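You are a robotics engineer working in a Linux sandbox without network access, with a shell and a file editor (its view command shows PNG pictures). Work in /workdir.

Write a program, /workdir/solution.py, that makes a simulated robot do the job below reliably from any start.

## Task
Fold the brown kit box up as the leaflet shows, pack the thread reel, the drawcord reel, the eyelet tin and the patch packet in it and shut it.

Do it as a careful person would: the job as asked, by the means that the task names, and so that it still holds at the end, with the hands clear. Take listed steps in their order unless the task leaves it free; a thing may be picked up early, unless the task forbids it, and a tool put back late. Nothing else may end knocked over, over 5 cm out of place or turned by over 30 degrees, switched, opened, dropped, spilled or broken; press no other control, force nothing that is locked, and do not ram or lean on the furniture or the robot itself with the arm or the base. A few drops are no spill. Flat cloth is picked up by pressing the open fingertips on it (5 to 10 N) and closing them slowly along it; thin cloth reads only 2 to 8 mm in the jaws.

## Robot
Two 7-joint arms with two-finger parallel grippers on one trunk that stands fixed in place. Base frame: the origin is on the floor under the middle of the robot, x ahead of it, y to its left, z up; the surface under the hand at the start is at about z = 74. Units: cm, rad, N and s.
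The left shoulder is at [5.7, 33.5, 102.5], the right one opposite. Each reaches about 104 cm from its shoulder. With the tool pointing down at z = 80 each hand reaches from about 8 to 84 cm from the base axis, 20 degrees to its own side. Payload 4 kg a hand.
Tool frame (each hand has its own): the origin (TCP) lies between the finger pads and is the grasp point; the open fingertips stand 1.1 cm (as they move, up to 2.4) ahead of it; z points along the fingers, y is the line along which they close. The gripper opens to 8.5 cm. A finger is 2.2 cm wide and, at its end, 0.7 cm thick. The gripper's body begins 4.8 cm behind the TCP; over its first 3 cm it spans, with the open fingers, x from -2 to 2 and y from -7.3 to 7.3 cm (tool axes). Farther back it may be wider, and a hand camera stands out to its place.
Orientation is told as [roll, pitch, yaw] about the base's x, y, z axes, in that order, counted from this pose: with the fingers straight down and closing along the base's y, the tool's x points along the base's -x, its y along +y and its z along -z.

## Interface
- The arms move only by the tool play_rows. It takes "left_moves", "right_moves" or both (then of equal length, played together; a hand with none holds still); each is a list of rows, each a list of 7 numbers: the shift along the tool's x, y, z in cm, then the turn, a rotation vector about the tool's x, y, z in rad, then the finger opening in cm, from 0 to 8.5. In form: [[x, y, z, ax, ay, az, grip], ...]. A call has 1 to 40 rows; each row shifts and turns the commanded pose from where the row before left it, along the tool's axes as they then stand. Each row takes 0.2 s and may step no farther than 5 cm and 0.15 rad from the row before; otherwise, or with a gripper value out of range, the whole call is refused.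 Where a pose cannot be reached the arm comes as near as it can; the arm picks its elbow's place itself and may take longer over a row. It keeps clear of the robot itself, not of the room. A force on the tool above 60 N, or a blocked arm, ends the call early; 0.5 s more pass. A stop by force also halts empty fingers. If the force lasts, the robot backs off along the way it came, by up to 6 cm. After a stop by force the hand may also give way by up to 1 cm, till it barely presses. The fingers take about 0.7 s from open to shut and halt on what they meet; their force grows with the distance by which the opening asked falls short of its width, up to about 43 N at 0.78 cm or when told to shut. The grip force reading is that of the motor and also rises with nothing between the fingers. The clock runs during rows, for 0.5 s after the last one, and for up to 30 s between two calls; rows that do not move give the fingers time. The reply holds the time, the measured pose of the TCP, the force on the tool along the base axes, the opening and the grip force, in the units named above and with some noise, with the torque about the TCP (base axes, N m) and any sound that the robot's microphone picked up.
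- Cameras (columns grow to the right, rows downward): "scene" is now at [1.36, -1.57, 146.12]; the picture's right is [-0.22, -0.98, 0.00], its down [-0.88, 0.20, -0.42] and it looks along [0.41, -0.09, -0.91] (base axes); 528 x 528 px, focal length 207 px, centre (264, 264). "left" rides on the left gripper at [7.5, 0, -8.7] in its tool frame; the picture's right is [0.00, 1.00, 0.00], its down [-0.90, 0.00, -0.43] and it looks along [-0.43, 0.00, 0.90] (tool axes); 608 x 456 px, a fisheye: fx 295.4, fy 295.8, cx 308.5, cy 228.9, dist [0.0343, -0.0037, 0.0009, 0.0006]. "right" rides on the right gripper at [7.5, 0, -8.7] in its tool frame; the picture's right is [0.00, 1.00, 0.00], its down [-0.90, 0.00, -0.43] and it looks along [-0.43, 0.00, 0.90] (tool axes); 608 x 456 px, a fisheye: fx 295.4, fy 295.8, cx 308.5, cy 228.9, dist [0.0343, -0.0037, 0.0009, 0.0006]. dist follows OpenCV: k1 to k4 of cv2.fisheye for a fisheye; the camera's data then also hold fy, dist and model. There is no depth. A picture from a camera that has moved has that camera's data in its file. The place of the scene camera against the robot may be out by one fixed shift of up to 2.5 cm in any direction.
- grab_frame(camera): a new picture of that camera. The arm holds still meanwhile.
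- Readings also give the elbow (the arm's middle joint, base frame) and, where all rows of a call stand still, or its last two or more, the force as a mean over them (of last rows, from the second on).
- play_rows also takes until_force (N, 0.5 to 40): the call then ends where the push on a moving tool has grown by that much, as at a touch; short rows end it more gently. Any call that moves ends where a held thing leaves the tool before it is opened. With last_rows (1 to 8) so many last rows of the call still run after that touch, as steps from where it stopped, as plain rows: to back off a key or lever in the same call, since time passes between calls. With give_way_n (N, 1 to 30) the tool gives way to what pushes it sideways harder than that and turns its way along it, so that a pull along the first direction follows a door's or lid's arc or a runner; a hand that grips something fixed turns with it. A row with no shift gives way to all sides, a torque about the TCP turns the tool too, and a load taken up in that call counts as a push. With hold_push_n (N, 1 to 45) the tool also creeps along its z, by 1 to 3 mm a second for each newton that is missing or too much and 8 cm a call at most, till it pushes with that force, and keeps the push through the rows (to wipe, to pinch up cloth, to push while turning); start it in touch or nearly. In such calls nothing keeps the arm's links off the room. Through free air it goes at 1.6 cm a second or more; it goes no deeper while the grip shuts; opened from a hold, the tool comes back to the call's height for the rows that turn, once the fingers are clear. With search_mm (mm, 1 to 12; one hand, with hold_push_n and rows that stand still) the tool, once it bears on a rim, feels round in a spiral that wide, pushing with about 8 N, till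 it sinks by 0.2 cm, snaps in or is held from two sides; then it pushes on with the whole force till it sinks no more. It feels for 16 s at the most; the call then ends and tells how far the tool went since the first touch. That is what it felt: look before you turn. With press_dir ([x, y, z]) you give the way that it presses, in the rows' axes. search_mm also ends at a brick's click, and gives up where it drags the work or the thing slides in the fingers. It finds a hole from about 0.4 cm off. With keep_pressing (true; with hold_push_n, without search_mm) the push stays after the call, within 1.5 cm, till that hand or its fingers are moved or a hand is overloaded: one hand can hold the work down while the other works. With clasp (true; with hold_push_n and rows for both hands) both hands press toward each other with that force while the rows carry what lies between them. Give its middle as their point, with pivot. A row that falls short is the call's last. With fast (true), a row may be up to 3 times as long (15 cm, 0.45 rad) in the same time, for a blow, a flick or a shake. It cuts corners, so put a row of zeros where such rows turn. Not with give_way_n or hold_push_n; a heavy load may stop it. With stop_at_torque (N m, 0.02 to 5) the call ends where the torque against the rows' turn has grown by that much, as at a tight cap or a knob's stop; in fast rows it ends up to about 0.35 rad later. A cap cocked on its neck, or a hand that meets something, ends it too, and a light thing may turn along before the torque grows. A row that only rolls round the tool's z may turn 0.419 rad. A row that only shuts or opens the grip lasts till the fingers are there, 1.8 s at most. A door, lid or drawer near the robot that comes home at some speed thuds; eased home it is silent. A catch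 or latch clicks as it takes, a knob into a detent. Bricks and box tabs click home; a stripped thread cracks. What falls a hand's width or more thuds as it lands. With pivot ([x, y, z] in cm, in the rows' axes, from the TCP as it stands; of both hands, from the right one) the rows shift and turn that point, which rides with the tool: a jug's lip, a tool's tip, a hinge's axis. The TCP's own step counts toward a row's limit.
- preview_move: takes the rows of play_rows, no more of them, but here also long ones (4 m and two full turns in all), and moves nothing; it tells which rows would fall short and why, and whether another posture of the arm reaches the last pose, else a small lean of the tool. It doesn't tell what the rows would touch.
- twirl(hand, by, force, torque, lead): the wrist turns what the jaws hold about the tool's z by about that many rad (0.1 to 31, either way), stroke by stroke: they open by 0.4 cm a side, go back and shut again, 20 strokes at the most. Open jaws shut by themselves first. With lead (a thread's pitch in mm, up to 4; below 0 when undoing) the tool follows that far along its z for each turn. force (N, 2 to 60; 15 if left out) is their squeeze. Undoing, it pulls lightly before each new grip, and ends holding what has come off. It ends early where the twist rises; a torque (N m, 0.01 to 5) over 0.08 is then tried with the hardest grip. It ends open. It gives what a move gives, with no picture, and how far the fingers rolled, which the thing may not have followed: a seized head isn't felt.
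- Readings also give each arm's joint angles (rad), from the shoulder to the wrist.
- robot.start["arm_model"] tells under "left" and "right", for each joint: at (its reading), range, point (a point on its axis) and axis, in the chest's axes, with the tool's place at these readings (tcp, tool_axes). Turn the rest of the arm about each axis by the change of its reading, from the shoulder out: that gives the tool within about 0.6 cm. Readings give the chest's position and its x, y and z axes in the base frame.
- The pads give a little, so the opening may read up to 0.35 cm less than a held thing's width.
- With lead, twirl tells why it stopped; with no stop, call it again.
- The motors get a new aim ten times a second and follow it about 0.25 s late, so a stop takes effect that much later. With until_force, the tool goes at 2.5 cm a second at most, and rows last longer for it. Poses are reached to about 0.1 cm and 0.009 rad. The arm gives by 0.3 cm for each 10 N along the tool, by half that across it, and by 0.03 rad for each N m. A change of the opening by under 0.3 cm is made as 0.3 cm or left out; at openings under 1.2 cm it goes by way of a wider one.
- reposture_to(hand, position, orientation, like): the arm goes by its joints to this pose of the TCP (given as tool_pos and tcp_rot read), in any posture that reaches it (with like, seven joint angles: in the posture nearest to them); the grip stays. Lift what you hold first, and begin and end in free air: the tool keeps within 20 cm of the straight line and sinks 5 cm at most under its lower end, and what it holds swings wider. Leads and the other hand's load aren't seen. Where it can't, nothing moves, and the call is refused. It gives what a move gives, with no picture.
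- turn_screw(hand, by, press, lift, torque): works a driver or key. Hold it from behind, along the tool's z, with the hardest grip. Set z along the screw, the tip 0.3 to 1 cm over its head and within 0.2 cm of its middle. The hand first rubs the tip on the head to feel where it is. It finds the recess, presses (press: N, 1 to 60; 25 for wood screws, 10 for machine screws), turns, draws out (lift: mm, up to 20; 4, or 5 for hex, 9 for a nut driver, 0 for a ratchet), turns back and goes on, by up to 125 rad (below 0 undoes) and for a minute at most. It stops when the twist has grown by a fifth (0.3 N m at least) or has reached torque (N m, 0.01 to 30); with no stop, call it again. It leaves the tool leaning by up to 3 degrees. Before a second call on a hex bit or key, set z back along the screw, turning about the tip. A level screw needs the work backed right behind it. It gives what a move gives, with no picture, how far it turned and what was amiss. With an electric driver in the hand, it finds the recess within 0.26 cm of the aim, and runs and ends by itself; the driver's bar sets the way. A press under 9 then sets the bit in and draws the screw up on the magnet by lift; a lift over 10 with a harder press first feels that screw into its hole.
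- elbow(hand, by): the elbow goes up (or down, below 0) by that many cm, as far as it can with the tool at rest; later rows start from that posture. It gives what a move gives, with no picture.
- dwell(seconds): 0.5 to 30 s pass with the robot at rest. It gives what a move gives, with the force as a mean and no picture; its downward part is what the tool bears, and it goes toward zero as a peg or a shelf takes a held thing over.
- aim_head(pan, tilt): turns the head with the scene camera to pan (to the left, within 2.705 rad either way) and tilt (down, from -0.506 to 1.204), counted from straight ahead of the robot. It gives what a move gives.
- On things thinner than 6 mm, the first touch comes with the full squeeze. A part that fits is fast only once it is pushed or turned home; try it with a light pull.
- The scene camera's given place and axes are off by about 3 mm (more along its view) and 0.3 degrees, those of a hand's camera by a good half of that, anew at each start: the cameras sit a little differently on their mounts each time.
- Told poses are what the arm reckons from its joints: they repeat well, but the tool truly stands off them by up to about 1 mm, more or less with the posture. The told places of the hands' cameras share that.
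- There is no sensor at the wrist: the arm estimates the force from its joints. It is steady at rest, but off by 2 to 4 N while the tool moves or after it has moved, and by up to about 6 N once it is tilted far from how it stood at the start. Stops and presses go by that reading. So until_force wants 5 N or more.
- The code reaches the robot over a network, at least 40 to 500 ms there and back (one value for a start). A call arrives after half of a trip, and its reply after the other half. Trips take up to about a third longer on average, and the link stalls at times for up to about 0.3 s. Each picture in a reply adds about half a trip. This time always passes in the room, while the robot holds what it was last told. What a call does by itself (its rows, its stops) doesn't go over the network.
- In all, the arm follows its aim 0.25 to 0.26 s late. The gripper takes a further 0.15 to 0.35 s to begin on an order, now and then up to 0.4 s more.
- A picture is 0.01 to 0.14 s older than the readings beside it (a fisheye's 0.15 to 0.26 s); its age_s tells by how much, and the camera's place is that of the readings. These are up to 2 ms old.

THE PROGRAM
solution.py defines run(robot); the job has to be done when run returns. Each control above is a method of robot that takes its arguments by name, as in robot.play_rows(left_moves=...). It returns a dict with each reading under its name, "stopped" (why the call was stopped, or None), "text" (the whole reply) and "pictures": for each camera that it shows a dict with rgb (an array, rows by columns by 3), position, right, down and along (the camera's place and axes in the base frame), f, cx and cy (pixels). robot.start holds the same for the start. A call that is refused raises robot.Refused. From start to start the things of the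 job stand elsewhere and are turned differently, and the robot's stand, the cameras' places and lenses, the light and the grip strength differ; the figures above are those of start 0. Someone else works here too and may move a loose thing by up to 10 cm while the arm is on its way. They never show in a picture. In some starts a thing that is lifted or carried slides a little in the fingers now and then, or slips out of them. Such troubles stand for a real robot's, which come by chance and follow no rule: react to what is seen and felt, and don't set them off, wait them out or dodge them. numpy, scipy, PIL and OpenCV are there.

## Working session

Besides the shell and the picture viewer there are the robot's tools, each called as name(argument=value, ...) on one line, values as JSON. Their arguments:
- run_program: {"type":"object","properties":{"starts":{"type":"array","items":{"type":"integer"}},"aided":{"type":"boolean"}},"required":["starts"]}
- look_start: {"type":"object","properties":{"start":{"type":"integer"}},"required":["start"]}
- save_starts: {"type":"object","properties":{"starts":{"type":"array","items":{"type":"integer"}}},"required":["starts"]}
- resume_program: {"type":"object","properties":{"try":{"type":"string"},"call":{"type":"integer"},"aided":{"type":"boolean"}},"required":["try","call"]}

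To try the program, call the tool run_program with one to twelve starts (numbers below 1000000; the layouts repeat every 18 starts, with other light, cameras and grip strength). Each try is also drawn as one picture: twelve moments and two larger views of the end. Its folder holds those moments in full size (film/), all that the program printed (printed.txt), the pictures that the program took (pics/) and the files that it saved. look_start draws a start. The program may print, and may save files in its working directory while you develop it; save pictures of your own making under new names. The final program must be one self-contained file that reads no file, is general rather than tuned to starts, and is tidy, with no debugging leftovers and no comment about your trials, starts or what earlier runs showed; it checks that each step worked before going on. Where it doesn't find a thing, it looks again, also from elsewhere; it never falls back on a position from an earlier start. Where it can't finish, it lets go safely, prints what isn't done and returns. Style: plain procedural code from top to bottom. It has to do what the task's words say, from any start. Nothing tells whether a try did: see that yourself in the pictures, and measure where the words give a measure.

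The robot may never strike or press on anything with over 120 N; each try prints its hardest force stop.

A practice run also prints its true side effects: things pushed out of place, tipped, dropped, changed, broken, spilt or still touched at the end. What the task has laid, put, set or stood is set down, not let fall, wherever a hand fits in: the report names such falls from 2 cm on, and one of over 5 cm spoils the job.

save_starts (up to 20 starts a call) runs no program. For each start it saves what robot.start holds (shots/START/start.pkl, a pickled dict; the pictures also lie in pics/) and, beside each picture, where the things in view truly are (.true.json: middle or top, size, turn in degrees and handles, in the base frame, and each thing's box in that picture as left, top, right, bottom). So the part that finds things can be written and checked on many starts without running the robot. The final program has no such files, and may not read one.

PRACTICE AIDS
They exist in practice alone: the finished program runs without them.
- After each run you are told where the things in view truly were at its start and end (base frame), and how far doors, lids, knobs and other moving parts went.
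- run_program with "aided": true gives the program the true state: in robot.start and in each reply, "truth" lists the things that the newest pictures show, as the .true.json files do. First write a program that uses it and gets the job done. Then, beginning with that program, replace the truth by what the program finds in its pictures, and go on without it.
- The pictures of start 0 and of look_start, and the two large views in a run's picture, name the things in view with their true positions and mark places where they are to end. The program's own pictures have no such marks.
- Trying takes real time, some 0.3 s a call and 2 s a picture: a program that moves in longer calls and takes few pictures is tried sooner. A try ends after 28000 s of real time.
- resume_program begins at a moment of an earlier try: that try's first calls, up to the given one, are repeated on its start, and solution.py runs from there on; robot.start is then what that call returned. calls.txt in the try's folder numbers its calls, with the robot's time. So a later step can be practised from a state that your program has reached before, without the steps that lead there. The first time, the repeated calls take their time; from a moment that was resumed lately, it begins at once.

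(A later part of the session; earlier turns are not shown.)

run_program(starts=[2,1,6,4], aided=true)

```text
start 2: the program crashed; ended at 0 s after 0 calls; force stops 0; side effects: none; picture: runs/052_start2/film.png
truly, at the start (base frame, cm): brown kit box middle [44.1, -22.2, 74.1], turned 178.0 degrees; thread reel middle [36.9, 2.9, 75.6], turned 80.0 degrees; brown kit box inside top [44.1, -22.3, 74.3], turned 178.0 degrees; drawcord reel middle [48.8, 15.1, 75.2], turned 59.0 degrees; eyelet tin middle [37.3, 10.6, 75.0], turned -76.0 degrees; patch packet middle [49.5, 2.9, 75.1], turned -96.0 degrees; red long-sleeved top middle [69.1, 29.3, 76.4], its own corners (two of the hem, then the upper outer ends) [[70.4, 38.9, 74.5], [77.9, 20.7, 74.3], [71.6, 25.0, 74.8], [63.6, 28.7, 74.3]], the middle of its top edge [75.7, 31.7, 74.1], 20% lying open; brown kit box left side middle [54.3, -22.4, 74.1], turned to -0.0 degrees (shut 90.0, open 0.0); brown kit box left front ear middle [54.6, -11.7, 74.1], turned to -0.0 degrees (shut 90.0, open 0.0); brown kit box front wall middle [44.4, -11.4, 74.1], turned to -0.0 degrees (shut 90.0, open 0.0); brown kit box inner wall middle [44.6, -5.7, 74.1], turned to 0.0 degrees (shut 90.0, open 0.0); brown kit box wall top middle [44.5, -8.6, 74.1], turned to -0.0 degrees (shut 90.0, open 0.0); brown kit box left back ear middle [54.0, -33.1, 74.1], turned to 0.0 degrees (shut 90.0, open 0.0); brown kit box back wall middle [43.8, -32.9, 74.1], turned to -0.0 degrees (shut 90.0, open 0.0); brown kit box right side middle [33.9, -21.9, 74.1], turned to -0.0 degrees (shut 90.0, open 0.0); brown kit box right front ear middle [34.2, -11.2, 74.1], turned to -0.0 degrees (shut 90.0, open 0.0)
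truly, at the end (base frame, cm): brown kit box middle [44.1, -22.2, 74.1], turned 178.0 degrees; thread reel middle [36.9, 2.9, 75.6], turned 80.0 degrees; brown kit box inside top [44.1, -22.3, 74.3], turned 178.0 degrees; drawcord reel middle [48.8, 15.1, 75.2], turned 59.0 degrees; eyelet tin middle [37.3, 10.6, 75.0], turned -76.0 degrees; patch packet middle [49.5, 2.9, 75.1], turned -96.0 degrees; red long-sleeved top middle [69.1, 29.3, 76.4], its own corners (two of the hem, then the upper outer ends) [[70.4, 38.9, 74.5], [77.9, 20.7, 74.3], [71.6, 25.0, 74.8], [63.6, 28.7, 74.3]], the middle of its top edge [75.7, 31.7, 74.1], 20% lying open; brown kit box left side middle [54.3, -22.4, 74.1], turned to -0.0 degrees (shut 90.0, open 0.0); brown kit box left front ear middle [54.6, -11.7, 74.1], turned to -0.0 degrees (shut 90.0, open 0.0); brown kit box front wall middle [44.4, -11.4, 74.1], turned to -0.0 degrees (shut 90.0, open 0.0); brown kit box inner wall middle [44.6, -5.7, 74.1], turned to 0.0 degrees (shut 90.0, open 0.0); brown kit box wall top middle [44.5, -8.6, 74.1], turned to -0.0 degrees (shut 90.0, open 0.0); brown kit box left back ear middle [54.0, -33.1, 74.1], turned to 0.0 degrees (shut 90.0, open 0.0); brown kit box back wall middle [43.8, -32.9, 74.1], turned to -0.0 degrees (shut 90.0, open 0.0); brown kit box right side middle [33.9, -21.9, 74.1], turned to -0.0 degrees (shut 90.0, open 0.0); brown kit box right front ear middle [34.2, -11.2, 74.1], turned to -0.0 degrees (shut 90.0, open 0.0)
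truly, parts that move: brown kit box left side turns from 90 (shut) to 0 (open) degrees: -0 at the start, -0 to -0 on the way, -0 at the end; brown kit box left front ear turns from 90 (shut) to 0 (open) degrees: -0 at the start, -0 to -0 on the way, -0 at the end; brown kit box front wall turns from 90 (shut) to 0 (open) degrees: -0 at the start, -0 to -0 on the way, -0 at the end; brown kit box inner wall turns from 90 (shut) to 0 (open) degrees: 0 at the start, 0 to 0 on the way, 0 at the end; brown kit box wall top turns from 90 (shut) to 0 (open) degrees: -0 at the start, -0 to -0 on the way, -0 at the end; brown kit box left back ear turns from 90 (shut) to 0 (open) degrees: 0 at the start, 0 to 0 on the way, 0 at the end; brown kit box back wall turns from 90 (shut) to 0 (open) degrees: -0 at the start, -0 to -0 on the way, -0 at the end; brown kit box right side turns from 90 (shut) to 0 (open) degrees: -0 at the start, -0 to -0 on the way, -0 at the end
Traceback (most recent call last):
  File "solution.py", line 1081, in run
    survey()
    ~~~~~~^^
  File "solution.py", line 557, in survey
    pictures = overview(np.clip(x, 38, 62))
  File "solution.py", line 547, in overview
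    rise(hand, 22.0)
    ~~~~^^^^^^^^^^^^
  File "solution.py", line 312, in rise
    missing = height - fingertips(hand)[2]
                       ~~~~~~~~~~^^^^^^
  File "solution.py", line 267, in fingertips
    return to_box(tcp + axes[:, 2] * tip_reach(opening))
  File "solution.py", line 56, in to_box
    return (np.asarray(points, float) - from_box([0, 0, 0])) @ box_axes()
                                        ~~~~~~~~^^^^^^^^^^^
  File "solution.py", line 51, in from_box
    box = world["box"] if box is None else box
          ~~~~~^^^^^^^
KeyError: 'box'

start 1: the program crashed; ended at 0 s after 0 calls; force stops 0; side effects: none; picture: runs/052_start1/film.png
truly, at the start (base frame, cm): brown kit box middle [39.9, -17.3, 74.1], turned 148.0 degrees; thread reel middle [36.4, 18.8, 75.6], turned 109.0 degrees; brown kit box inside top [39.8, -17.4, 74.3], turned 148.0 degrees; drawcord reel middle [41.8, 25.9, 75.2], turned 128.0 degrees; eyelet tin middle [31.6, 27.1, 75.0], turned -79.0 degrees; patch packet middle [43.9, 17.6, 75.1], turned -93.0 degrees; red long-sleeved top middle [64.1, 44.3, 76.4], its own corners (two of the hem, then the upper outer ends) [[65.4, 53.9, 74.5], [72.9, 35.7, 74.3], [66.6, 40.0, 74.8], [58.6, 43.7, 74.3]], the middle of its top edge [70.7, 46.7, 74.1], 20% lying open; brown kit box left back ear middle [42.9, -31.7, 74.1], turned to 0.0 degrees (shut 90.0, open 0.0); brown kit box left side middle [48.6, -22.7, 74.1], turned to -0.0 degrees (shut 90.0, open 0.0); brown kit box left lid wing middle [36.5, -40.2, 74.1], turned to 0.0 degrees (shut 90.0, open 0.0); brown kit box back wall middle [34.2, -26.4, 74.1], turned to -0.0 degrees (shut 90.0, open 0.0); brown kit box left front ear middle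 [54.2, -13.5, 74.1], turned to -0.0 degrees (shut 90.0, open 0.0); brown kit box lid middle [28.9, -35.1, 74.1], turned to -0.0 degrees (shut 90.0, open 0.0); leaflet middle [70.8, -9.8, 87.3], turned -88.0 degrees; brown kit box front wall middle [45.5, -8.2, 74.1], turned to -0.0 degrees (shut 90.0, open 0.0); brown kit box right back ear middle [25.6, -21.0, 74.1], turned to 0.0 degrees (shut 90.0, open 0.0)
truly, at the end (base frame, cm): brown kit box middle [39.9, -17.3, 74.1], turned 148.0 degrees; thread reel middle [36.4, 18.8, 75.6], turned 109.0 degrees; brown kit box inside top [39.8, -17.4, 74.3], turned 148.0 degrees; drawcord reel middle [41.8, 25.9, 75.2], turned 128.0 degrees; eyelet tin middle [31.6, 27.1, 75.0], turned -79.0 degrees; patch packet middle [43.9, 17.6, 75.1], turned -93.0 degrees; red long-sleeved top middle [64.1, 44.3, 76.4], its own corners (two of the hem, then the upper outer ends) [[65.4, 53.9, 74.5], [72.9, 35.7, 74.3], [66.6, 40.0, 74.8], [58.6, 43.7, 74.3]], the middle of its top edge [70.7, 46.7, 74.1], 20% lying open; brown kit box left back ear middle [42.9, -31.7, 74.1], turned to 0.0 degrees (shut 90.0, open 0.0); brown kit box left side middle [48.6, -22.7, 74.1], turned to -0.0 degrees (shut 90.0, open 0.0); brown kit box left lid wing middle [36.5, -40.2, 74.1], turned to 0.0 degrees (shut 90.0, open 0.0); brown kit box back wall middle [34.2, -26.4, 74.1], turned to -0.0 degrees (shut 90.0, open 0.0); brown kit box left front ear middle [54.2, -13.5, 74.1], turned to -0.0 degrees (shut 90.0, open 0.0); brown kit box lid middle [28.9, -35.1, 74.1], turned to -0.0 degrees (shut 90.0, open 0.0); leaflet middle [70.8, -9.8, 87.3], turned -88.0 degrees; brown kit box front wall middle [45.5, -8.2, 74.1], turned to -0.0 degrees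 (shut 90.0, open 0.0); brown kit box right back ear middle [25.6, -21.0, 74.1], turned to 0.0 degrees (shut 90.0, open 0.0)
truly, parts that move: brown kit box left back ear turns from 90 (shut) to 0 (open) degrees: 0 at the start, 0 to 0 on the way, 0 at the end; brown kit box left side turns from 90 (shut) to 0 (open) degrees: -0 at the start, -0 to -0 on the way, -0 at the end; brown kit box left lid wing turns from 90 (shut) to 0 (open) degrees: 0 at the start, 0 to 0 on the way, 0 at the end; brown kit box back wall turns from 90 (shut) to 0 (open) degrees: -0 at the start, -0 to -0 on the way, -0 at the end; brown kit box left front ear turns from 90 (shut) to 0 (open) degrees: -0 at the start, -0 to -0 on the way, -0 at the end; brown kit box lid turns from 90 (shut) to 0 (open) degrees: -0 at the start, -0 to -0 on the way, -0 at the end; brown kit box front wall turns from 90 (shut) to 0 (open) degrees: -0 at the start, -0 to -0 on the way, -0 at the end; brown kit box right back ear turns from 90 (shut) to 0 (open) degrees: 0 at the start, 0 to 0 on the way, 0 at the end
Traceback (most recent call last):
  File "solution.py", line 1081, in run
    survey()
    ~~~~~~^^
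  File "solution.py", line 557, in survey
    pictures = overview(np.clip(x, 38, 62))
  File "solution.py", line 547, in overview
    rise(hand, 22.0)
    ~~~~^^^^^^^^^^^^
  File "solution.py", line 312, in rise
    missing = height - fingertips(hand)[2]
                       ~~~~~~~~~~^^^^^^
  File "solution.py", line 267, in fingertips
    return to_box(tcp + axes[:, 2] * tip_reach(opening))
  File "solution.py", line 56, in to_box
    return (np.asarray(points, float) - from_box([0, 0, 0])) @ box_axes()
                                        ~~~~~~~~^^^^^^^^^^^
  File "solution.py", line 51, in from_box
    box = world["box"] if box is None else box
          ~~~~~^^^^^^^
KeyError: 'box'

start 6: the program crashed; ended at 0 s after 0 calls; force stops 0; side effects: none; picture: runs/052_start6/film.png
truly, at the start (base frame, cm): brown kit box middle [39.3, -22.1, 74.1], turned 180.0 degrees; thread reel middle [32.7, 13.0, 75.6], turned 76.0 degrees; brown kit box inside top [39.3, -22.3, 74.3], turned 180.0 degrees; drawcord reel middle [41.5, 23.2, 75.2], turned 94.0 degrees; eyelet tin middle [30.8, 22.9, 75.0], turned -107.0 degrees; patch packet middle [38.9, 11.5, 75.1], turned -85.0 degrees; red long-sleeved top middle [59.1, 39.3, 76.4], its own corners (two of the hem, then the upper outer ends) [[60.4, 48.9, 74.5], [67.9, 30.7, 74.3], [61.5, 35.0, 74.8], [53.6, 38.8, 74.3]], the middle of its top edge [65.7, 41.7, 74.1], 20% lying open; leaflet middle [64.3, -10.6, 87.3], turned -84.0 degrees; brown kit box front wall middle [39.4, -11.4, 74.1], turned to -0.0 degrees (shut 90.0, open 0.0); brown kit box left front ear middle [49.6, -11.5, 74.1], turned to -0.0 degrees (shut 90.0, open 0.0); brown kit box wall top middle [39.4, -8.5,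 74.1], turned to -0.0 degrees (shut 90.0, open 0.0); brown kit box inner wall middle [39.5, -5.7, 74.1], turned to 0.0 degrees (shut 90.0, open 0.0); brown kit box left side middle [49.6, -22.2, 74.1], turned to -0.0 degrees (shut 90.0, open 0.0); brown kit box right front ear middle [29.2, -11.3, 74.1], turned to -0.0 degrees (shut 90.0, open 0.0); brown kit box right side middle [29.1, -22.0, 74.1], turned to -0.0 degrees (shut 90.0, open 0.0); brown kit box back wall middle [39.2, -32.8, 74.1], turned to -0.0 degrees (shut 90.0, open 0.0)
truly, at the end (base frame, cm): brown kit box middle [39.3, -22.1, 74.1], turned 180.0 degrees; thread reel middle [32.7, 13.0, 75.6], turned 76.0 degrees; brown kit box inside top [39.3, -22.3, 74.3], turned 180.0 degrees; drawcord reel middle [41.5, 23.2, 75.2], turned 94.0 degrees; eyelet tin middle [30.8, 22.9, 75.0], turned -107.0 degrees; patch packet middle [38.9, 11.5, 75.1], turned -85.0 degrees; red long-sleeved top middle [59.1, 39.3, 76.4], its own corners (two of the hem, then the upper outer ends) [[60.4, 48.9, 74.5], [67.9, 30.7, 74.3], [61.5, 35.0, 74.8], [53.6, 38.8, 74.3]], the middle of its top edge [65.7, 41.7, 74.1], 20% lying open; leaflet middle [64.3, -10.6, 87.3], turned -84.0 degrees; brown kit box front wall middle [39.4, -11.4, 74.1], turned to -0.0 degrees (shut 90.0, open 0.0); brown kit box left front ear middle [49.6, -11.5, 74.1], turned to -0.0 degrees (shut 90.0, open 0.0); brown kit box wall top middle [39.4, -8.5, 74.1], turned to -0.0 degrees (shut 90.0, open 0.0); brown kit box inner wall middle [39.5, -5.7, 74.1], turned to 0.0 degrees (shut 90.0, open 0.0); brown kit box left side middle [49.6, -22.2, 74.1], turned to -0.0 degrees (shut 90.0, open 0.0); brown kit box right front ear middle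 [29.2, -11.3, 74.1], turned to -0.0 degrees (shut 90.0, open 0.0); brown kit box right side middle [29.1, -22.0, 74.1], turned to -0.0 degrees (shut 90.0, open 0.0); brown kit box back wall middle [39.2, -32.8, 74.1], turned to -0.0 degrees (shut 90.0, open 0.0)
truly, parts that move: brown kit box front wall turns from 90 (shut) to 0 (open) degrees: -0 at the start, -0 to -0 on the way, -0 at the end; brown kit box left front ear turns from 90 (shut) to 0 (open) degrees: -0 at the start, -0 to -0 on the way, -0 at the end; brown kit box wall top turns from 90 (shut) to 0 (open) degrees: -0 at the start, -0 to -0 on the way, -0 at the end; brown kit box inner wall turns from 90 (shut) to 0 (open) degrees: 0 at the start, 0 to 0 on the way, 0 at the end; brown kit box left side turns from 90 (shut) to 0 (open) degrees: -0 at the start, -0 to -0 on the way, -0 at the end; brown kit box right front ear turns from 90 (shut) to 0 (open) degrees: -0 at the start, -0 to -0 on the way, -0 at the end; brown kit box right side turns from 90 (shut) to 0 (open) degrees: -0 at the start, -0 to -0 on the way, -0 at the end; brown kit box back wall turns from 90 (shut) to 0 (open) degrees: -0 at the start, -0 to -0 on the way, -0 at the end
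Traceback (most recent call last):
  File "solution.py", line 1081, in run
    survey()
    ~~~~~~^^
  File "solution.py", line 557, in survey
    pictures = overview(np.clip(x, 38, 62))
  File "solution.py", line 547, in overview
    rise(hand, 22.0)
    ~~~~^^^^^^^^^^^^
  File "solution.py", line 312, in rise
    missing = height - fingertips(hand)[2]
                       ~~~~~~~~~~^^^^^^
  File "solution.py", line 267, in fingertips
    return to_box(tcp + axes[:, 2] * tip_reach(opening))
  File "solution.py", line 56, in to_box
    return (np.asarray(points, float) - from_box([0, 0, 0])) @ box_axes()
                                        ~~~~~~~~^^^^^^^^^^^
  File "solution.py", line 51, in from_box
    box = world["box"] if box is None else box
          ~~~~~^^^^^^^
KeyError: 'box'

start 4: the program crashed; ended at 0 s after 0 calls; force stops 0; side effects: none; picture: runs/052_start4/film.png
truly, at the start (base frame, cm): brown kit box middle [63.2, -22.8, 74.1], turned -169.0 degrees; thread reel middle [58.0, 12.5, 75.6], turned 111.0 degrees; brown kit box inside top [63.3, -23.0, 74.3], turned -169.0 degrees; drawcord reel middle [71.0, 18.9, 75.2], turned 61.0 degrees; eyelet tin middle [59.1, 19.1, 75.0], turned -121.0 degrees; patch packet middle [71.6, 5.5, 75.1], turned -118.0 degrees; brown kit box right front ear middle [51.2, -14.1, 74.1], turned to -0.0 degrees (shut 90.0, open 0.0); brown kit box right side middle [53.2, -24.7, 74.1], turned to -0.0 degrees (shut 90.0, open 0.0); brown kit box front wall middle [61.2, -12.3, 74.1], turned to -0.0 degrees (shut 90.0, open 0.0); brown kit box wall top middle [60.7, -9.4, 74.1], turned to -0.0 degrees (shut 90.0, open 0.0); brown kit box inner wall middle [60.2, -6.6, 74.1], turned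 to 0.0 degrees (shut 90.0, open 0.0); brown kit box right back ear middle [55.2, -35.2, 74.1], turned to 0.0 degrees (shut 90.0, open 0.0); brown kit box back wall middle [65.2, -33.4, 74.1], turned to -0.0 degrees (shut 90.0, open 0.0); brown kit box left front ear middle [71.3, -10.4, 74.1], turned to -0.0 degrees (shut 90.0, open 0.0); brown kit box left side middle [73.3, -20.9, 74.1], turned to -0.0 degrees (shut 90.0, open 0.0)
truly, at the end (base frame, cm): brown kit box middle [63.2, -22.8, 74.1], turned -169.0 degrees; thread reel middle [58.0, 12.5, 75.6], turned 111.0 degrees; brown kit box inside top [63.3, -23.0, 74.3], turned -169.0 degrees; drawcord reel middle [71.0, 18.9, 75.2], turned 61.0 degrees; eyelet tin middle [59.1, 19.1, 75.0], turned -121.0 degrees; patch packet middle [71.6, 5.5, 75.1], turned -118.0 degrees; brown kit box right front ear middle [51.2, -14.1, 74.1], turned to -0.0 degrees (shut 90.0, open 0.0); brown kit box right side middle [53.2, -24.7, 74.1], turned to -0.0 degrees (shut 90.0, open 0.0); brown kit box front wall middle [61.2, -12.3, 74.1], turned to -0.0 degrees (shut 90.0, open 0.0); brown kit box wall top middle [60.7, -9.4, 74.1], turned to -0.0 degrees (shut 90.0, open 0.0); brown kit box inner wall middle [60.2, -6.6, 74.1], turned to 0.0 degrees (shut 90.0, open 0.0); brown kit box right back ear middle [55.2, -35.2, 74.1], turned to 0.0 degrees (shut 90.0, open 0.0); brown kit box back wall middle [65.2, -33.4, 74.1], turned to -0.0 degrees (shut 90.0, open 0.0); brown kit box left front ear middle [71.3, -10.4, 74.1], turned to -0.0 degrees (shut 90.0, open 0.0); brown kit box left side middle [73.3, -20.9, 74.1], turned to -0.0 degrees (shut 90.0, open 0.0)
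truly, parts that move: brown kit box right front ear turns from 90 (shut) to 0 (open) degrees: -0 at the start, -0 to -0 on the way, -0 at the end; brown kit box right side turns from 90 (shut) to 0 (open) degrees: -0 at the start, -0 to -0 on the way, -0 at the end; brown kit box front wall turns from 90 (shut) to 0 (open) degrees: -0 at the start, -0 to -0 on the way, -0 at the end; brown kit box wall top turns from 90 (shut) to 0 (open) degrees: -0 at the start, -0 to -0 on the way, -0 at the end; brown kit box inner wall turns from 90 (shut) to 0 (open) degrees: 0 at the start, 0 to 0 on the way, 0 at the end; brown kit box right back ear turns from 90 (shut) to 0 (open) degrees: 0 at the start, 0 to 0 on the way, 0 at the end; brown kit box back wall turns from 90 (shut) to 0 (open) degrees: -0 at the start, -0 to -0 on the way, -0 at the end; brown kit box left front ear turns from 90 (shut) to 0 (open) degrees: -0 at the start, -0 to -0 on the way, -0 at the end
Traceback (most recent call last):
  File "solution.py", line 1081, in run
    survey()
    ~~~~~~^^
  File "solution.py", line 557, in survey
    pictures = overview(np.clip(x, 38, 62))
  File "solution.py", line 547, in overview
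    rise(hand, 22.0)
    ~~~~^^^^^^^^^^^^
  File "solution.py", line 312, in rise
    missing = height - fingertips(hand)[2]
                       ~~~~~~~~~~^^^^^^
  File "solution.py", line 267, in fingertips
    return to_box(tcp + axes[:, 2] * tip_reach(opening))
  File "solution.py", line 56, in to_box
    return (np.asarray(points, float) - from_box([0, 0, 0])) @ box_axes()
                                        ~~~~~~~~^^^^^^^^^^^
  File "solution.py", line 51, in from_box
    box = world["box"] if box is None else box
          ~~~~~^^^^^^^
KeyError: 'box'
```

```bash
cd /workdir && wc -l src/*.py dev/*.py && cat src/a_head.py src/c_move.py
```

```text
   79 src/a_head.py
  155 src/b_arm.py
  171 src/c_move.py
   80 src/d_box.py
   75 src/e_see.py
  384 src/f_fold.py
   99 src/g_pack.py
   46 src/h_run.py
   30 dev/exp.py
   28 dev/exp_046.py
   59 dev/exp_049.py
   28 dev/exp_050.py
   49 dev/exp_close.py
   48 dev/exp_lid.py
   28 dev/exp_lock037.py
   23 dev/exp_tmp.py
   91 dev/hooks.py
   29 dev/lib0.py
   98 dev/lib1.py
   76 dev/mock.py
    7 dev/mont.py
   12 dev/offline.py
   19 dev/t1.py
    5 dev/t2.py
   19 dev/t3.py
   19 dev/t4.py
   12 dev/t5.py
   16 dev/t6.py
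    7 dev/t7.py
   20 dev/truth.py
   16 dev/vis.py
 1828 total
"""Fold the kit box up as its leaflet shows, pack the four sewing things in it and shut it.

Lengths are in cm, angles in degrees unless they are joint angles. The box frame has its origin on
the table under the middle of the box's floor, with Y toward the front wall and Z up.
"""
import cv2
import numpy as np
from scipy.optimize import least_squares
from scipy.spatial.transform import Rotation

HANDS = ("left", "right")
UP = np.array([0.0, 0.0, 1.0])
TOOL_DOWN = np.diag([-1.0, 1.0, -1.0])

# The things to pack: width, length and height.
THINGS = {"patch packet": (3.4, 5.0, 2.2), "thread reel": (3.0, 3.0, 3.2),
          "drawcord reel": (4.4, 4.4, 2.4), "eyelet tin": (3.9, 3.9, 2.0)}

# What the program knows at the moment: the last readings, the aims of the hands, the things seen.
world = {}


class Failed(Exception):
    """A step could not be done."""


# ---------------------------------------------------------------------------- geometry

def turn(axis, degrees):
    return Rotation.from_rotvec(np.radians(degrees) * np.asarray(axis, float)).as_matrix()


def unit(v):
    return np.asarray(v, float) / np.linalg.norm(v, axis=-1, keepdims=True)


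def cos(degrees):
    return np.cos(np.radians(degrees))


def sin(degrees):
    return np.sin(np.radians(degrees))


def box_axes(box=None):
    return turn(UP, (world["box"] if box is None else box)[2])


def from_box(points, box=None):
    """Box frame to base frame; a box pose is (x, y, yaw)."""
    box = world["box"] if box is None else box
    return np.asarray(points, float) @ box_axes(box).T + [box[0], box[1], world["table"]]


def to_box(points):
    return (np.asarray(points, float) - from_box([0, 0, 0])) @ box_axes()


def attitude(camera_side, lean_x=0.0, lean_y=0.0):
    """Tool axes with the fingers down, the hand camera toward the given bearing, and the wrist
    leaning toward +X and +Y by the given angles."""
    return turn([1, 0, 0], -lean_y) @ turn([0, 1, 0], lean_x) @ turn(UP, camera_side - 180) @ TOOL_DOWN


def tip_reach(opening):
    """How far the fingertips stand ahead of the TCP."""
    return float(np.interp(opening, [0, 2, 4, 6, 7.3, 8.5], [2.43, 2.45, 2.28, 1.92, 1.55, 1.11]))


def tip_pose(point, axes, opening=0.0, spot=(0, 0, 0)):
    """The pose that puts a spot of the fingers (tool axes, from the middle of the tips) on a point.
    Point and axes are in the box frame; a pose is (TCP, tool axes, opening) in the base frame."""
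    axes = box_axes() @ axes
    return from_box(point) - axes @ (np.asarray(spot, float) + UP * tip_reach(opening)), axes, opening


def shifted(pose, by, opening=None):
    return pose[0] + np.asarray(by, float), pose[1], pose[2] if opening is None else opening


# ---------------------------------------------------------------------------- moving

def call(control, **arguments):
    reply = getattr(world["robot"], control)(**arguments)
    if "left_tool_pos" in reply:
        world["now"] = reply
    world["clicks"] = world.get("clicks", 0) + str(reply.get("heard", "")).count("click")
    return reply


def measured(hand):
    now = world["now"]
    axes = Rotation.from_euler("xyz", now[hand + "_tcp_rot"]).as_matrix() @ TOOL_DOWN
    return np.array(now[hand + "_tool_pos"], float), axes, now[hand + "_opening"]


def aim(hand):
    return world["aim"][hand]


def aim_where_it_is(hand):
    world["aim"][hand] = measured(hand)[:2] + (aim(hand)[2],)


def force(hand):
    return np.array(world["now"][hand + "_force"], float)


def fingertips(hand):
    """The middle of the fingertips, in the box frame."""
    tcp, axes, opening = measured(hand)
    return to_box(tcp + axes[:, 2] * tip_reach(opening))


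def move_hands(paths, step=3.0, rest=0, must_reach=True, **options):
    """Take each hand through its poses in straight lines, all in step, then stand still for `rest` rows.
    True if a touch that was asked for ended the move."""
    passed = {hand: [aim(hand)] for hand in paths}
    rows = {hand: [] for hand in paths}
    for goals in zip(*paths.values()):
        legs = [(goal[0] - way[-1][0], Rotation.from_matrix(way[-1][1].T @ goal[1]).as_rotvec(), goal[2])
                for goal, way in zip(goals, passed.values())]
        count = int(np.ceil(max(max(np.linalg.norm(shift) / step, np.linalg.norm(spin) / 0.12, 1e-3) for shift, spin, _ in legs)))
        for hand, (shift, spin, opening) in zip(paths, legs):
            for _ in range(count):
                tcp, axes, _ = passed[hand][-1]
                rows[hand].append([float(v) for v in (*(axes.T @ shift / count), *(spin / count), opening)])
                passed[hand].append((tcp + shift / count, axes @ Rotation.from_rotvec(spin / count).as_matrix(), opening))
    for hand in paths:
        rows[hand] += [[0.0] * 6 + rows[hand][-1][6:]] * rest
    for first in range(0, len(rows[hand]), 40):
        reply = call("play_rows", **{hand + "_moves": rows[hand][first:first + 40] for hand in paths}, **options)
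        short = "out of reach" in reply["text"]
        for hand in paths:
            world["aim"][hand] = passed[hand][:first + 41][-1]
        for hand in HANDS:
            if reply["stopped"] or hand in paths and (short or "hold_push_n" in options):
                aim_where_it_is(hand)
        if reply["stopped"] and "as much as was asked" in reply["stopped"]:
            return True
        if reply["stopped"] or short and must_reach:
            raise Failed(reply["stopped"] or "a hand could not reach its place")
    return False


def move(hand, *poses, **options):
    return move_hands({hand: poses}, **options)


def set_opening(hand, opening):
    if abs(aim(hand)[2] - opening) > 0.01:
        move(hand, shifted(aim(hand), 0, opening), rest=2)


def rise(hand, height):
    """Go straight up until the fingertips are this high over the table."""
    missing = height - fingertips(hand)[2]
    if missing > 0.5:
        slack = measured(hand)[0], *aim(hand)[1:]
        move(hand, slack, shifted(slack, UP * missing), must_reach=False)


def sweep_gap(hand, start, end, opening):
    """The least gap to the table's things, the room and the other arm while the joints go from start to end."""
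    q = start + np.linspace(0, 1, 14)[:, None] * (end - start)
    middles, radii = arm_balls(hand, q, opening)
    beside, sizes = arm_balls(other(hand), joints(other(hand))[None], aim(other(hand))[2])
    gaps = np.minimum(room_gap(middles, radii), ball_gap(middles, radii, beside[0], sizes))
    gaps = np.minimum(gaps, (middles[..., 2] - radii).min(1) - world["table"] - 5.5)
    if "box" in world:
        card = from_box(raised_points())
        gaps = np.minimum(gaps, ball_gap(middles, radii, card, np.full(len(card), 1.0)))
    return gaps.min() - min(0.0, gaps[0] - 1.5, gaps[-1] - 1.5)


def home_pose(hand):
    return np.array([42.0, 40.0 * outward(hand), world["table"] + 34.0]), attitude(0.0), 0.0


def travel(hand, pose, q):
    """Go through free air to a pose, in the posture q, by a detour if the direct way is too tight."""
    opening = min(aim(hand)[2], pose[2])
    set_opening(hand, opening)
    here, stops = measured(hand), []
    for via in (shifted(here, 12 * UP), shifted(pose, 12 * UP), shifted(here, 24 * UP), shifted(pose, 24 * UP), home_pose(hand)):
        _, found, _, _, margin = postures(hand, [[via]])
        if margin.max() > 0:
            stops.append((via, found[margin.argmax()]))

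    def merit(way):
        passed = [joints(hand)] + [like for _, like in way]
        return min(1.4, *(sweep_gap(hand, a, b, opening) for a, b in zip(passed, passed[1:]))) - 0.1 * len(way)

    ways = [[(pose, q)]] + [[a, (pose, q)] for a in stops] + [[a, b, (pose, q)] for a in stops for b in stops if a is not b]
    for _ in range(4):
        way = ways[0] if merit(ways[0]) > 1.25 else max(ways, key=merit)
        ways = [each for each in ways if each is not way] or ways
        try:
            for via, like in way:
                reply = call("reposture_to", hand=hand, position=via[0].tolist(), like=like.tolist(),
                             orientation=Rotation.from_matrix(via[1] @ TOOL_DOWN).as_euler("xyz").tolist())
                world["aim"][hand] = (via[0], via[1], opening)
                if reply["stopped"]:
                    aim_where_it_is(hand)
                    raise Failed(reply["stopped"])
        except world["robot"].Refused:
            continue
        return set_opening(hand, pose[2])
    raise Failed(f"the {hand} arm found no way to its place")


def go_to(hand, options):
    """Go to the first pose of the option that has the most room. Gives that option's number."""
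    number, q, margin = best_way(hand, options)
    if margin < 0:
        park(other(hand))
        number, q, margin = best_way(hand, options)
    if margin < 0:
        raise Failed(f"there is no room for the {hand} hand")
    rise(hand, 11.0)
    travel(hand, options[number][0], q)
    return number


def park(hand):
    """Take the hand up and out to its own side."""
    rise(hand, 12.0)
    pose = home_pose(hand)
    if np.linalg.norm(measured(hand)[0] - pose[0]) > 3:
        travel(hand, pose, best_way(hand, [[pose]])[1])


def press_down(hand, newtons, brace=(0, 0, 0)):
    """Press down, a little slanted toward `brace` (box frame), and leave the push on.
    The arm is the spring: the farther it reaches out, the softer it is."""
    brace = box_axes() @ brace
    reach = np.linalg.norm((measured(hand)[0] - shoulder_of(hand))[:2])
    for _ in range(5):
        felt, (tcp, axes, opening), there = force(hand), aim(hand), measured(hand)[0]
        goal = tcp - UP * (newtons - felt[2]) * reach / 1100
        if felt[2] > 0.4 * newtons:
            goal = goal + brace * (0.2 * felt[2] + felt @ brace) / 16
        goal = there + (goal - there) * min(1.0, 3.0 / np.linalg.norm(goal - there))
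        if np.linalg.norm(goal - tcp) < 0.17:
            return
        move(hand, (goal, axes, opening), step=0.6, rest=2)


def wait(seconds):
    call("dwell", seconds=seconds)
```

```bash
cd /workdir && cat src/b_arm.py src/d_box.py
```

```text
# ---------------------------------------------------------------------------- model of the arms

def other(hand):
    return HANDS[hand == "left"]


def outward(hand):
    """The sign of y on this hand's side."""
    return 1 if hand == "left" else -1


def joints(hand):
    return np.array(world["now"][hand + "_joint angles"], float)


def forward(hand, q):
    """For each row of joint angles: the joints' points and axes, the TCP and the tool axes."""
    model = world["arms"][hand]
    axes, shift = np.tile(world["chest axes"], (len(q), 1, 1)), np.tile(world["chest"], (len(q), 1))
    points, directions = [], []
    for j in range(7):
        point = axes @ model["point"][j] + shift
        direction = axes @ unit(model["axis"][j])
        step = Rotation.from_rotvec(direction * (q[:, j:j + 1] - model["at"][j])).as_matrix()
        axes, shift = step @ axes, np.einsum("nij,nj->ni", step, shift - point) + point
        points.append(point)
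        directions.append(direction)
    tool_axes = axes @ np.array(model["tool_axes"]).T
    return np.stack(points, 1), np.stack(directions, 1), axes @ model["tcp"] + shift, tool_axes


def shoulder_of(hand):
    return forward(hand, joints(hand)[None])[0][0, 1]


def inverse(hand, tcp, axes, swing, q=None):
    """Joint angles for each pose, with the elbow up and swung sideways by `swing` cm.
    Also tells by how much each pose is missed."""
    shoulder = shoulder_of(hand)
    reach = tcp - 31.0 * axes[:, :, 2] - shoulder
    sideways = unit(np.cross(UP, reach))
    if q is None:
        q = np.tile([0.0, 0.4, 0.0, 1.6, 0.0, 1.1, 0.0], (len(tcp), 1))
        for j, now, wanted in ((0, lambda f: f[0][:, 5] - shoulder, reach), (6, lambda f: f[3][:, :, 0], axes[:, :, 0])):
            found = forward(hand, q)
            axis, start = found[1][:, j], now(found)
            start = start - axis * (start * axis).sum(1, keepdims=True)
            q[:, j] += np.arctan2((np.cross(start, wanted) * axis).sum(1), (start * wanted).sum(1))
    for _ in range(25):
        points, directions, got, got_axes = forward(hand, q)
        error = np.hstack([tcp - got, 25 * Rotation.from_matrix(axes @ got_axes.transpose(0, 2, 1)).as_rotvec(),
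                           0.3 * (swing - ((points[:, 3] - shoulder) * sideways).sum(1))[:, None]])
        if np.abs(error).max() < 0.02:
            break
        elbow = (np.cross(directions, points[:, 3:4] - points) * sideways[:, None]).sum(2) * (np.arange(7) < 3)
        slope = np.concatenate([np.cross(directions, got[:, None] - points), 25 * directions, 0.3 * elbow[..., None]], 2)
        step = np.linalg.solve(slope @ slope.transpose(0, 2, 1) + 2.0 * np.eye(7), slope @ error[..., None])[..., 0]
        q = q + step * np.minimum(1, 0.4 / (np.abs(step).max(1, keepdims=True) + 1e-9))
    return q, np.linalg.norm(error[:, :6], axis=1)


def hand_balls(opening):
    """Balls (x, y, z, radius in the tool frame) that cover the gripper and its cameras."""
    half, tip = opening / 2, tip_reach(opening)
    balls = [[0, 0, -7.5, 3.0], [0, 0, -12.5, 4.4], [0, 0, -17.5, 4.4], [-3.8, 0, -10.1, 2.8], [7.9, 0, -9.7, 2.4],
             [5, 0, -11.3, 1.5], [6, 0, -16, 2.7], [6, 3, -16, 2.5], [6, -3, -16, 2.5]]
    for side in (1, -1):
        balls += [[0, side * (half + 0.4), tip - 0.9, 1.2], [0, side * (half + 0.5), tip - 2.7, 1.3],
                  [0, side * (half + 1.6), tip - 5.0, 1.9], [0, side * (3.6 + 0.6 * half), tip - 7.0, 2.0],
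                  [0, side * (5.0 + 0.35 * half), -6.3 - 0.45 * half, 2.0]]
    return np.array(balls, float)


def arm_balls(hand, q, opening):
    """For each row of joint angles, the middles of the balls that cover arm and hand; and their radii."""
    points, _, tcp, axes = forward(hand, q)
    local = hand_balls(opening)
    middles, radii = [tcp[:, None] + local[:, :3] @ axes.transpose(0, 2, 1)], [local[:, 3]]
    for a, b, sizes in ((0, 1, [6.5, 6.5]), (1, 3, [8.5, 7.5, 6.5, 6.5, 6.5, 7.5, 8.5]),
                        (3, 5, [8.5, 7.0, 6.0, 6.0, 6.5, 7.5]), (5, 6, [7.5, 6.0, 5.0])):
        share = np.linspace(0, 1 if b < 6 else 0.6, len(sizes))[None, :, None]
        middles.append(points[:, a:a + 1] * (1 - share) + points[:, b:b + 1] * share)
        radii.append(sizes)
    return np.concatenate(middles, 1), np.concatenate(radii)


def room_gap(middles, radii):
    """The least gap between the balls and the leaflet, the robot's mast or the things on the table."""
    gaps = [np.hypot(middles[..., 0] + 3, middles[..., 1]) - 9.0 - radii]
    if "leaflet" in world:
        foot, axes, size = world["leaflet"]
        local = (middles - foot) @ axes
        gaps.append(np.linalg.norm(local - np.clip(local, size[0], size[1]), axis=-1) - radii)
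    for name, (place, _) in world["things"].items():
        if name != world.get("fetching"):
            width, length, height = THINGS[name]
            gaps.append(np.hypot(np.maximum(np.linalg.norm(middles[..., :2] - place[:2], axis=-1) - length / 2, 0),
                                 np.maximum(middles[..., 2] - world["table"] - height, 0)) - radii)
    return np.min(gaps, axis=(0, -1))


def postures(hand, options):
    """Work out each option, a list of poses, with several swings of the elbow. Gives, for each such
    way, the option's number, the joint angles at its first pose, the balls that it sweeps with their
    radii, and its margin in cm to the ends of the joints and to the room."""
    swings = np.array([0.0, 12.0, -12.0])
    index, swing = np.repeat(np.arange(len(options)), len(swings)), np.tile(swings, len(options))
    limits = np.array(world["arms"][hand]["range"])
    limits[3, 0] = 0.45
    q, first, margin, swept, sizes = None, None, np.full(len(index), 9.0), [], []
    for k in range(len(options[0])):
        tcp, axes = (np.array([options[i][k][part] for i in index]) for part in (0, 1))
        q, missed = inverse(hand, tcp, axes, swing, q)
        if first is None:
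            first = q = (q + np.pi) % (2 * np.pi) - np.pi
        middles, radii = arm_balls(hand, q, options[0][k][2])
        to_limit = 15 * np.minimum(np.minimum(q - limits[:, 0], limits[:, 1] - q).min(1), q[:, 5] * np.sign(first[:, 5]) - 0.1)
        margin = np.min([margin, to_limit, room_gap(middles, radii), np.where(missed > 0.3, -missed, 9.0)], axis=0)
        swept.append(middles)
        sizes.append(radii)
    return index, first, np.concatenate(swept, 1), np.concatenate(sizes), margin - 0.02 * np.abs(swing)


def ball_gap(middles, radii, other_middles, other_radii):
    """The least gap between each set of balls and one other set."""
    squares = (middles ** 2).sum(-1)[..., None] + (other_middles ** 2).sum(-1) - 2 * middles @ other_middles.T
    return (np.sqrt(np.maximum(squares, 0)) - radii[:, None] - other_radii).min((-1, -2))


def best_way(hand, options, enough=3.0):
    """The option with the most room beside the other arm as it stands; among those with enough
    room the earliest. Gives its number, its first joint angles and its margin."""
    index, q, middles, radii, margin = postures(hand, options)
    beside, sizes = arm_balls(other(hand), joints(other(hand))[None], world["aim"][other(hand)][2])
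    margin = np.minimum(margin, ball_gap(middles, radii, beside[0], sizes))
    best = np.argmax(np.minimum(margin, enough) + 0.01 * margin - 0.3 * index / len(options))
    return index[best], q[best], margin[best]


def best_pair(hand, options, other_options, enough=3.0):
    """Like best_way, for the options of one hand together with those of the other."""
    ways = postures(hand, options), postures(other(hand), other_options)
    merit = [np.minimum(w[4], enough) - 0.3 * w[0] / (w[0].max() + 1) for w in ways]
    mine, theirs = (np.argsort(-m)[:40] for m in merit)
    best = None
    for j in theirs:
        gap = ball_gap(ways[0][2][mine], ways[0][3], ways[1][2][j], ways[1][3])
        margin = np.minimum(np.minimum(ways[0][4][mine], ways[1][4][j]), gap)
        score = np.minimum(margin, enough) + 0.01 * margin + 0.5 * (merit[0][mine] + merit[1][j])
        i = np.argmax(score)
        if best is None or score[i] > best[0]:
            best = score[i], (ways[0][0][mine[i]], ways[0][1][mine[i]]), (ways[1][0][j], ways[1][1][j]), margin[i]
    return best[1:]



# ---------------------------------------------------------------------------- model of the box

X, Y = np.eye(3)[:2]
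MIDDLE = 0.15  # height of the middle of the flat board, where the creases turn


def both_halves(half):
    return half + [(-x, y) for x, y in reversed(half)]


# Each panel: the panel it hangs on, the way it points when flat, and its outline on the flat blank,
# which begins and ends on its crease. Near and far are as the robot sees them.
PANELS = {
    "floor": (None, Y, both_halves([(7.65, -8.15), (7.65, 8.15)])),
    "front wall": ("floor", Y, both_halves([(7.75, 8.15), (7.75, 13.25)])),
    "wall top": ("front wall", Y, both_halves([(7.3, 13.25), (7.3, 13.95)])),
    "inner wall": ("wall top", Y, both_halves([(7.3, 13.95), (7.3, 18.7), (5.9, 18.7), (5.8, 19.1), (2.3, 19.1), (2.2, 18.7)])),
    "back wall": ("floor", -Y, both_halves([(7.75, -8.15), (7.75, -13.29)])),
    "lid": ("back wall", -Y, both_halves([(7.25, -13.29), (7.25, -28.56)])),
    "flap": ("lid", -Y, both_halves([(6.6, -28.56), (6.35, -30.6), (5.6, -32.8)])),
}
for name, sign in (("near", -1), ("far", 1)):
    PANELS[name + " side"] = ("floor", sign * X, [(sign * x, y) for x, y in ((7.65, -7.82), (12.75, -7.82), (12.75, 7.82), (7.65, 7.82))])
    PANELS[name + " wing"] = ("lid", sign * X, [(sign * x, y) for x, y in (
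        (7.25, -13.8), (9.0, -14.8), (10.4, -16.6), (11.35, -18.8), (11.35, -26.5), (7.25, -27.7))])
    for part, end in ((" front ear", 1), (" back ear", -1)):
        PANELS[name + part] = (name + " side", end * Y, [(sign * x, end * y) for x, y in (
            (7.9, 7.82), (7.9, 13.65), (11.5, 13.65), (12.5, 11.8), (12.5, 7.82))])


def crease_of(name):
    """The middle of a panel's crease on the flat blank."""
    outline = PANELS[name][2]
    return np.array([*np.add(outline[0], outline[-1]) / 2, MIDDLE])


def placings(angles):
    """For each panel, the axes and the shift that take it from the flat blank to its place in the box frame.
    The floor's angle is how far the tray is tipped up about the back wall's crease."""
    spin, hinge = turn(X, angles["floor"]), crease_of("back wall")
    placed = {"floor": (spin, hinge - spin @ hinge)}
    for name, (parent, flat, _) in PANELS.items():
        if parent:
            (axes, shift), hinge = placed[parent], crease_of(name)
            spin = turn(np.cross(flat, UP), angles[name])
            placed[name] = axes @ spin, axes @ (hinge - spin @ hinge) + shift
    return placed


def hinge_of(name, along=0.0):
    """A point of a panel's crease, `along` from its middle, the way the panel points when it is
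    unfolded and the way it swings first, all in the box frame."""
    parent, flat, _ = PANELS[name]
    axes, shift = placings(world["angles"])[parent]
    return axes @ (crease_of(name) + along * np.abs(np.cross(flat, UP))) + shift, axes @ flat, axes @ UP


def tipped(points, angle):
    """Points of the box frame, turned about the back wall's crease."""
    hinge = crease_of("back wall")
    return (np.asarray(points, float) - hinge) @ turn(X, angle).T + hinge


def card_points(angles=None):
    """Points all over the box, in the box frame."""
    points = []
    for name, (axes, shift) in placings(angles or world["angles"]).items():
        outline = np.array([[*corner, MIDDLE] for corner in PANELS[name][2]])
        rim = np.concatenate([np.linspace(a, b, int(np.linalg.norm(b - a) / 1.5) + 1, endpoint=False)
                              for a, b in zip(outline, np.roll(outline, -1, 0))])
        inner = [(share * rim + (1 - share) * rim.mean(0))[::skip] for share, skip in ((0.65, 2), (0.3, 4))]
        points.append(np.concatenate([rim, *inner]) @ axes.T + shift)
    return np.concatenate(points)


def raised_points(angles=None):
    points = card_points(angles)
    return np.concatenate([points[points[:, 2] > 1.0], [-50 * UP]])
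```

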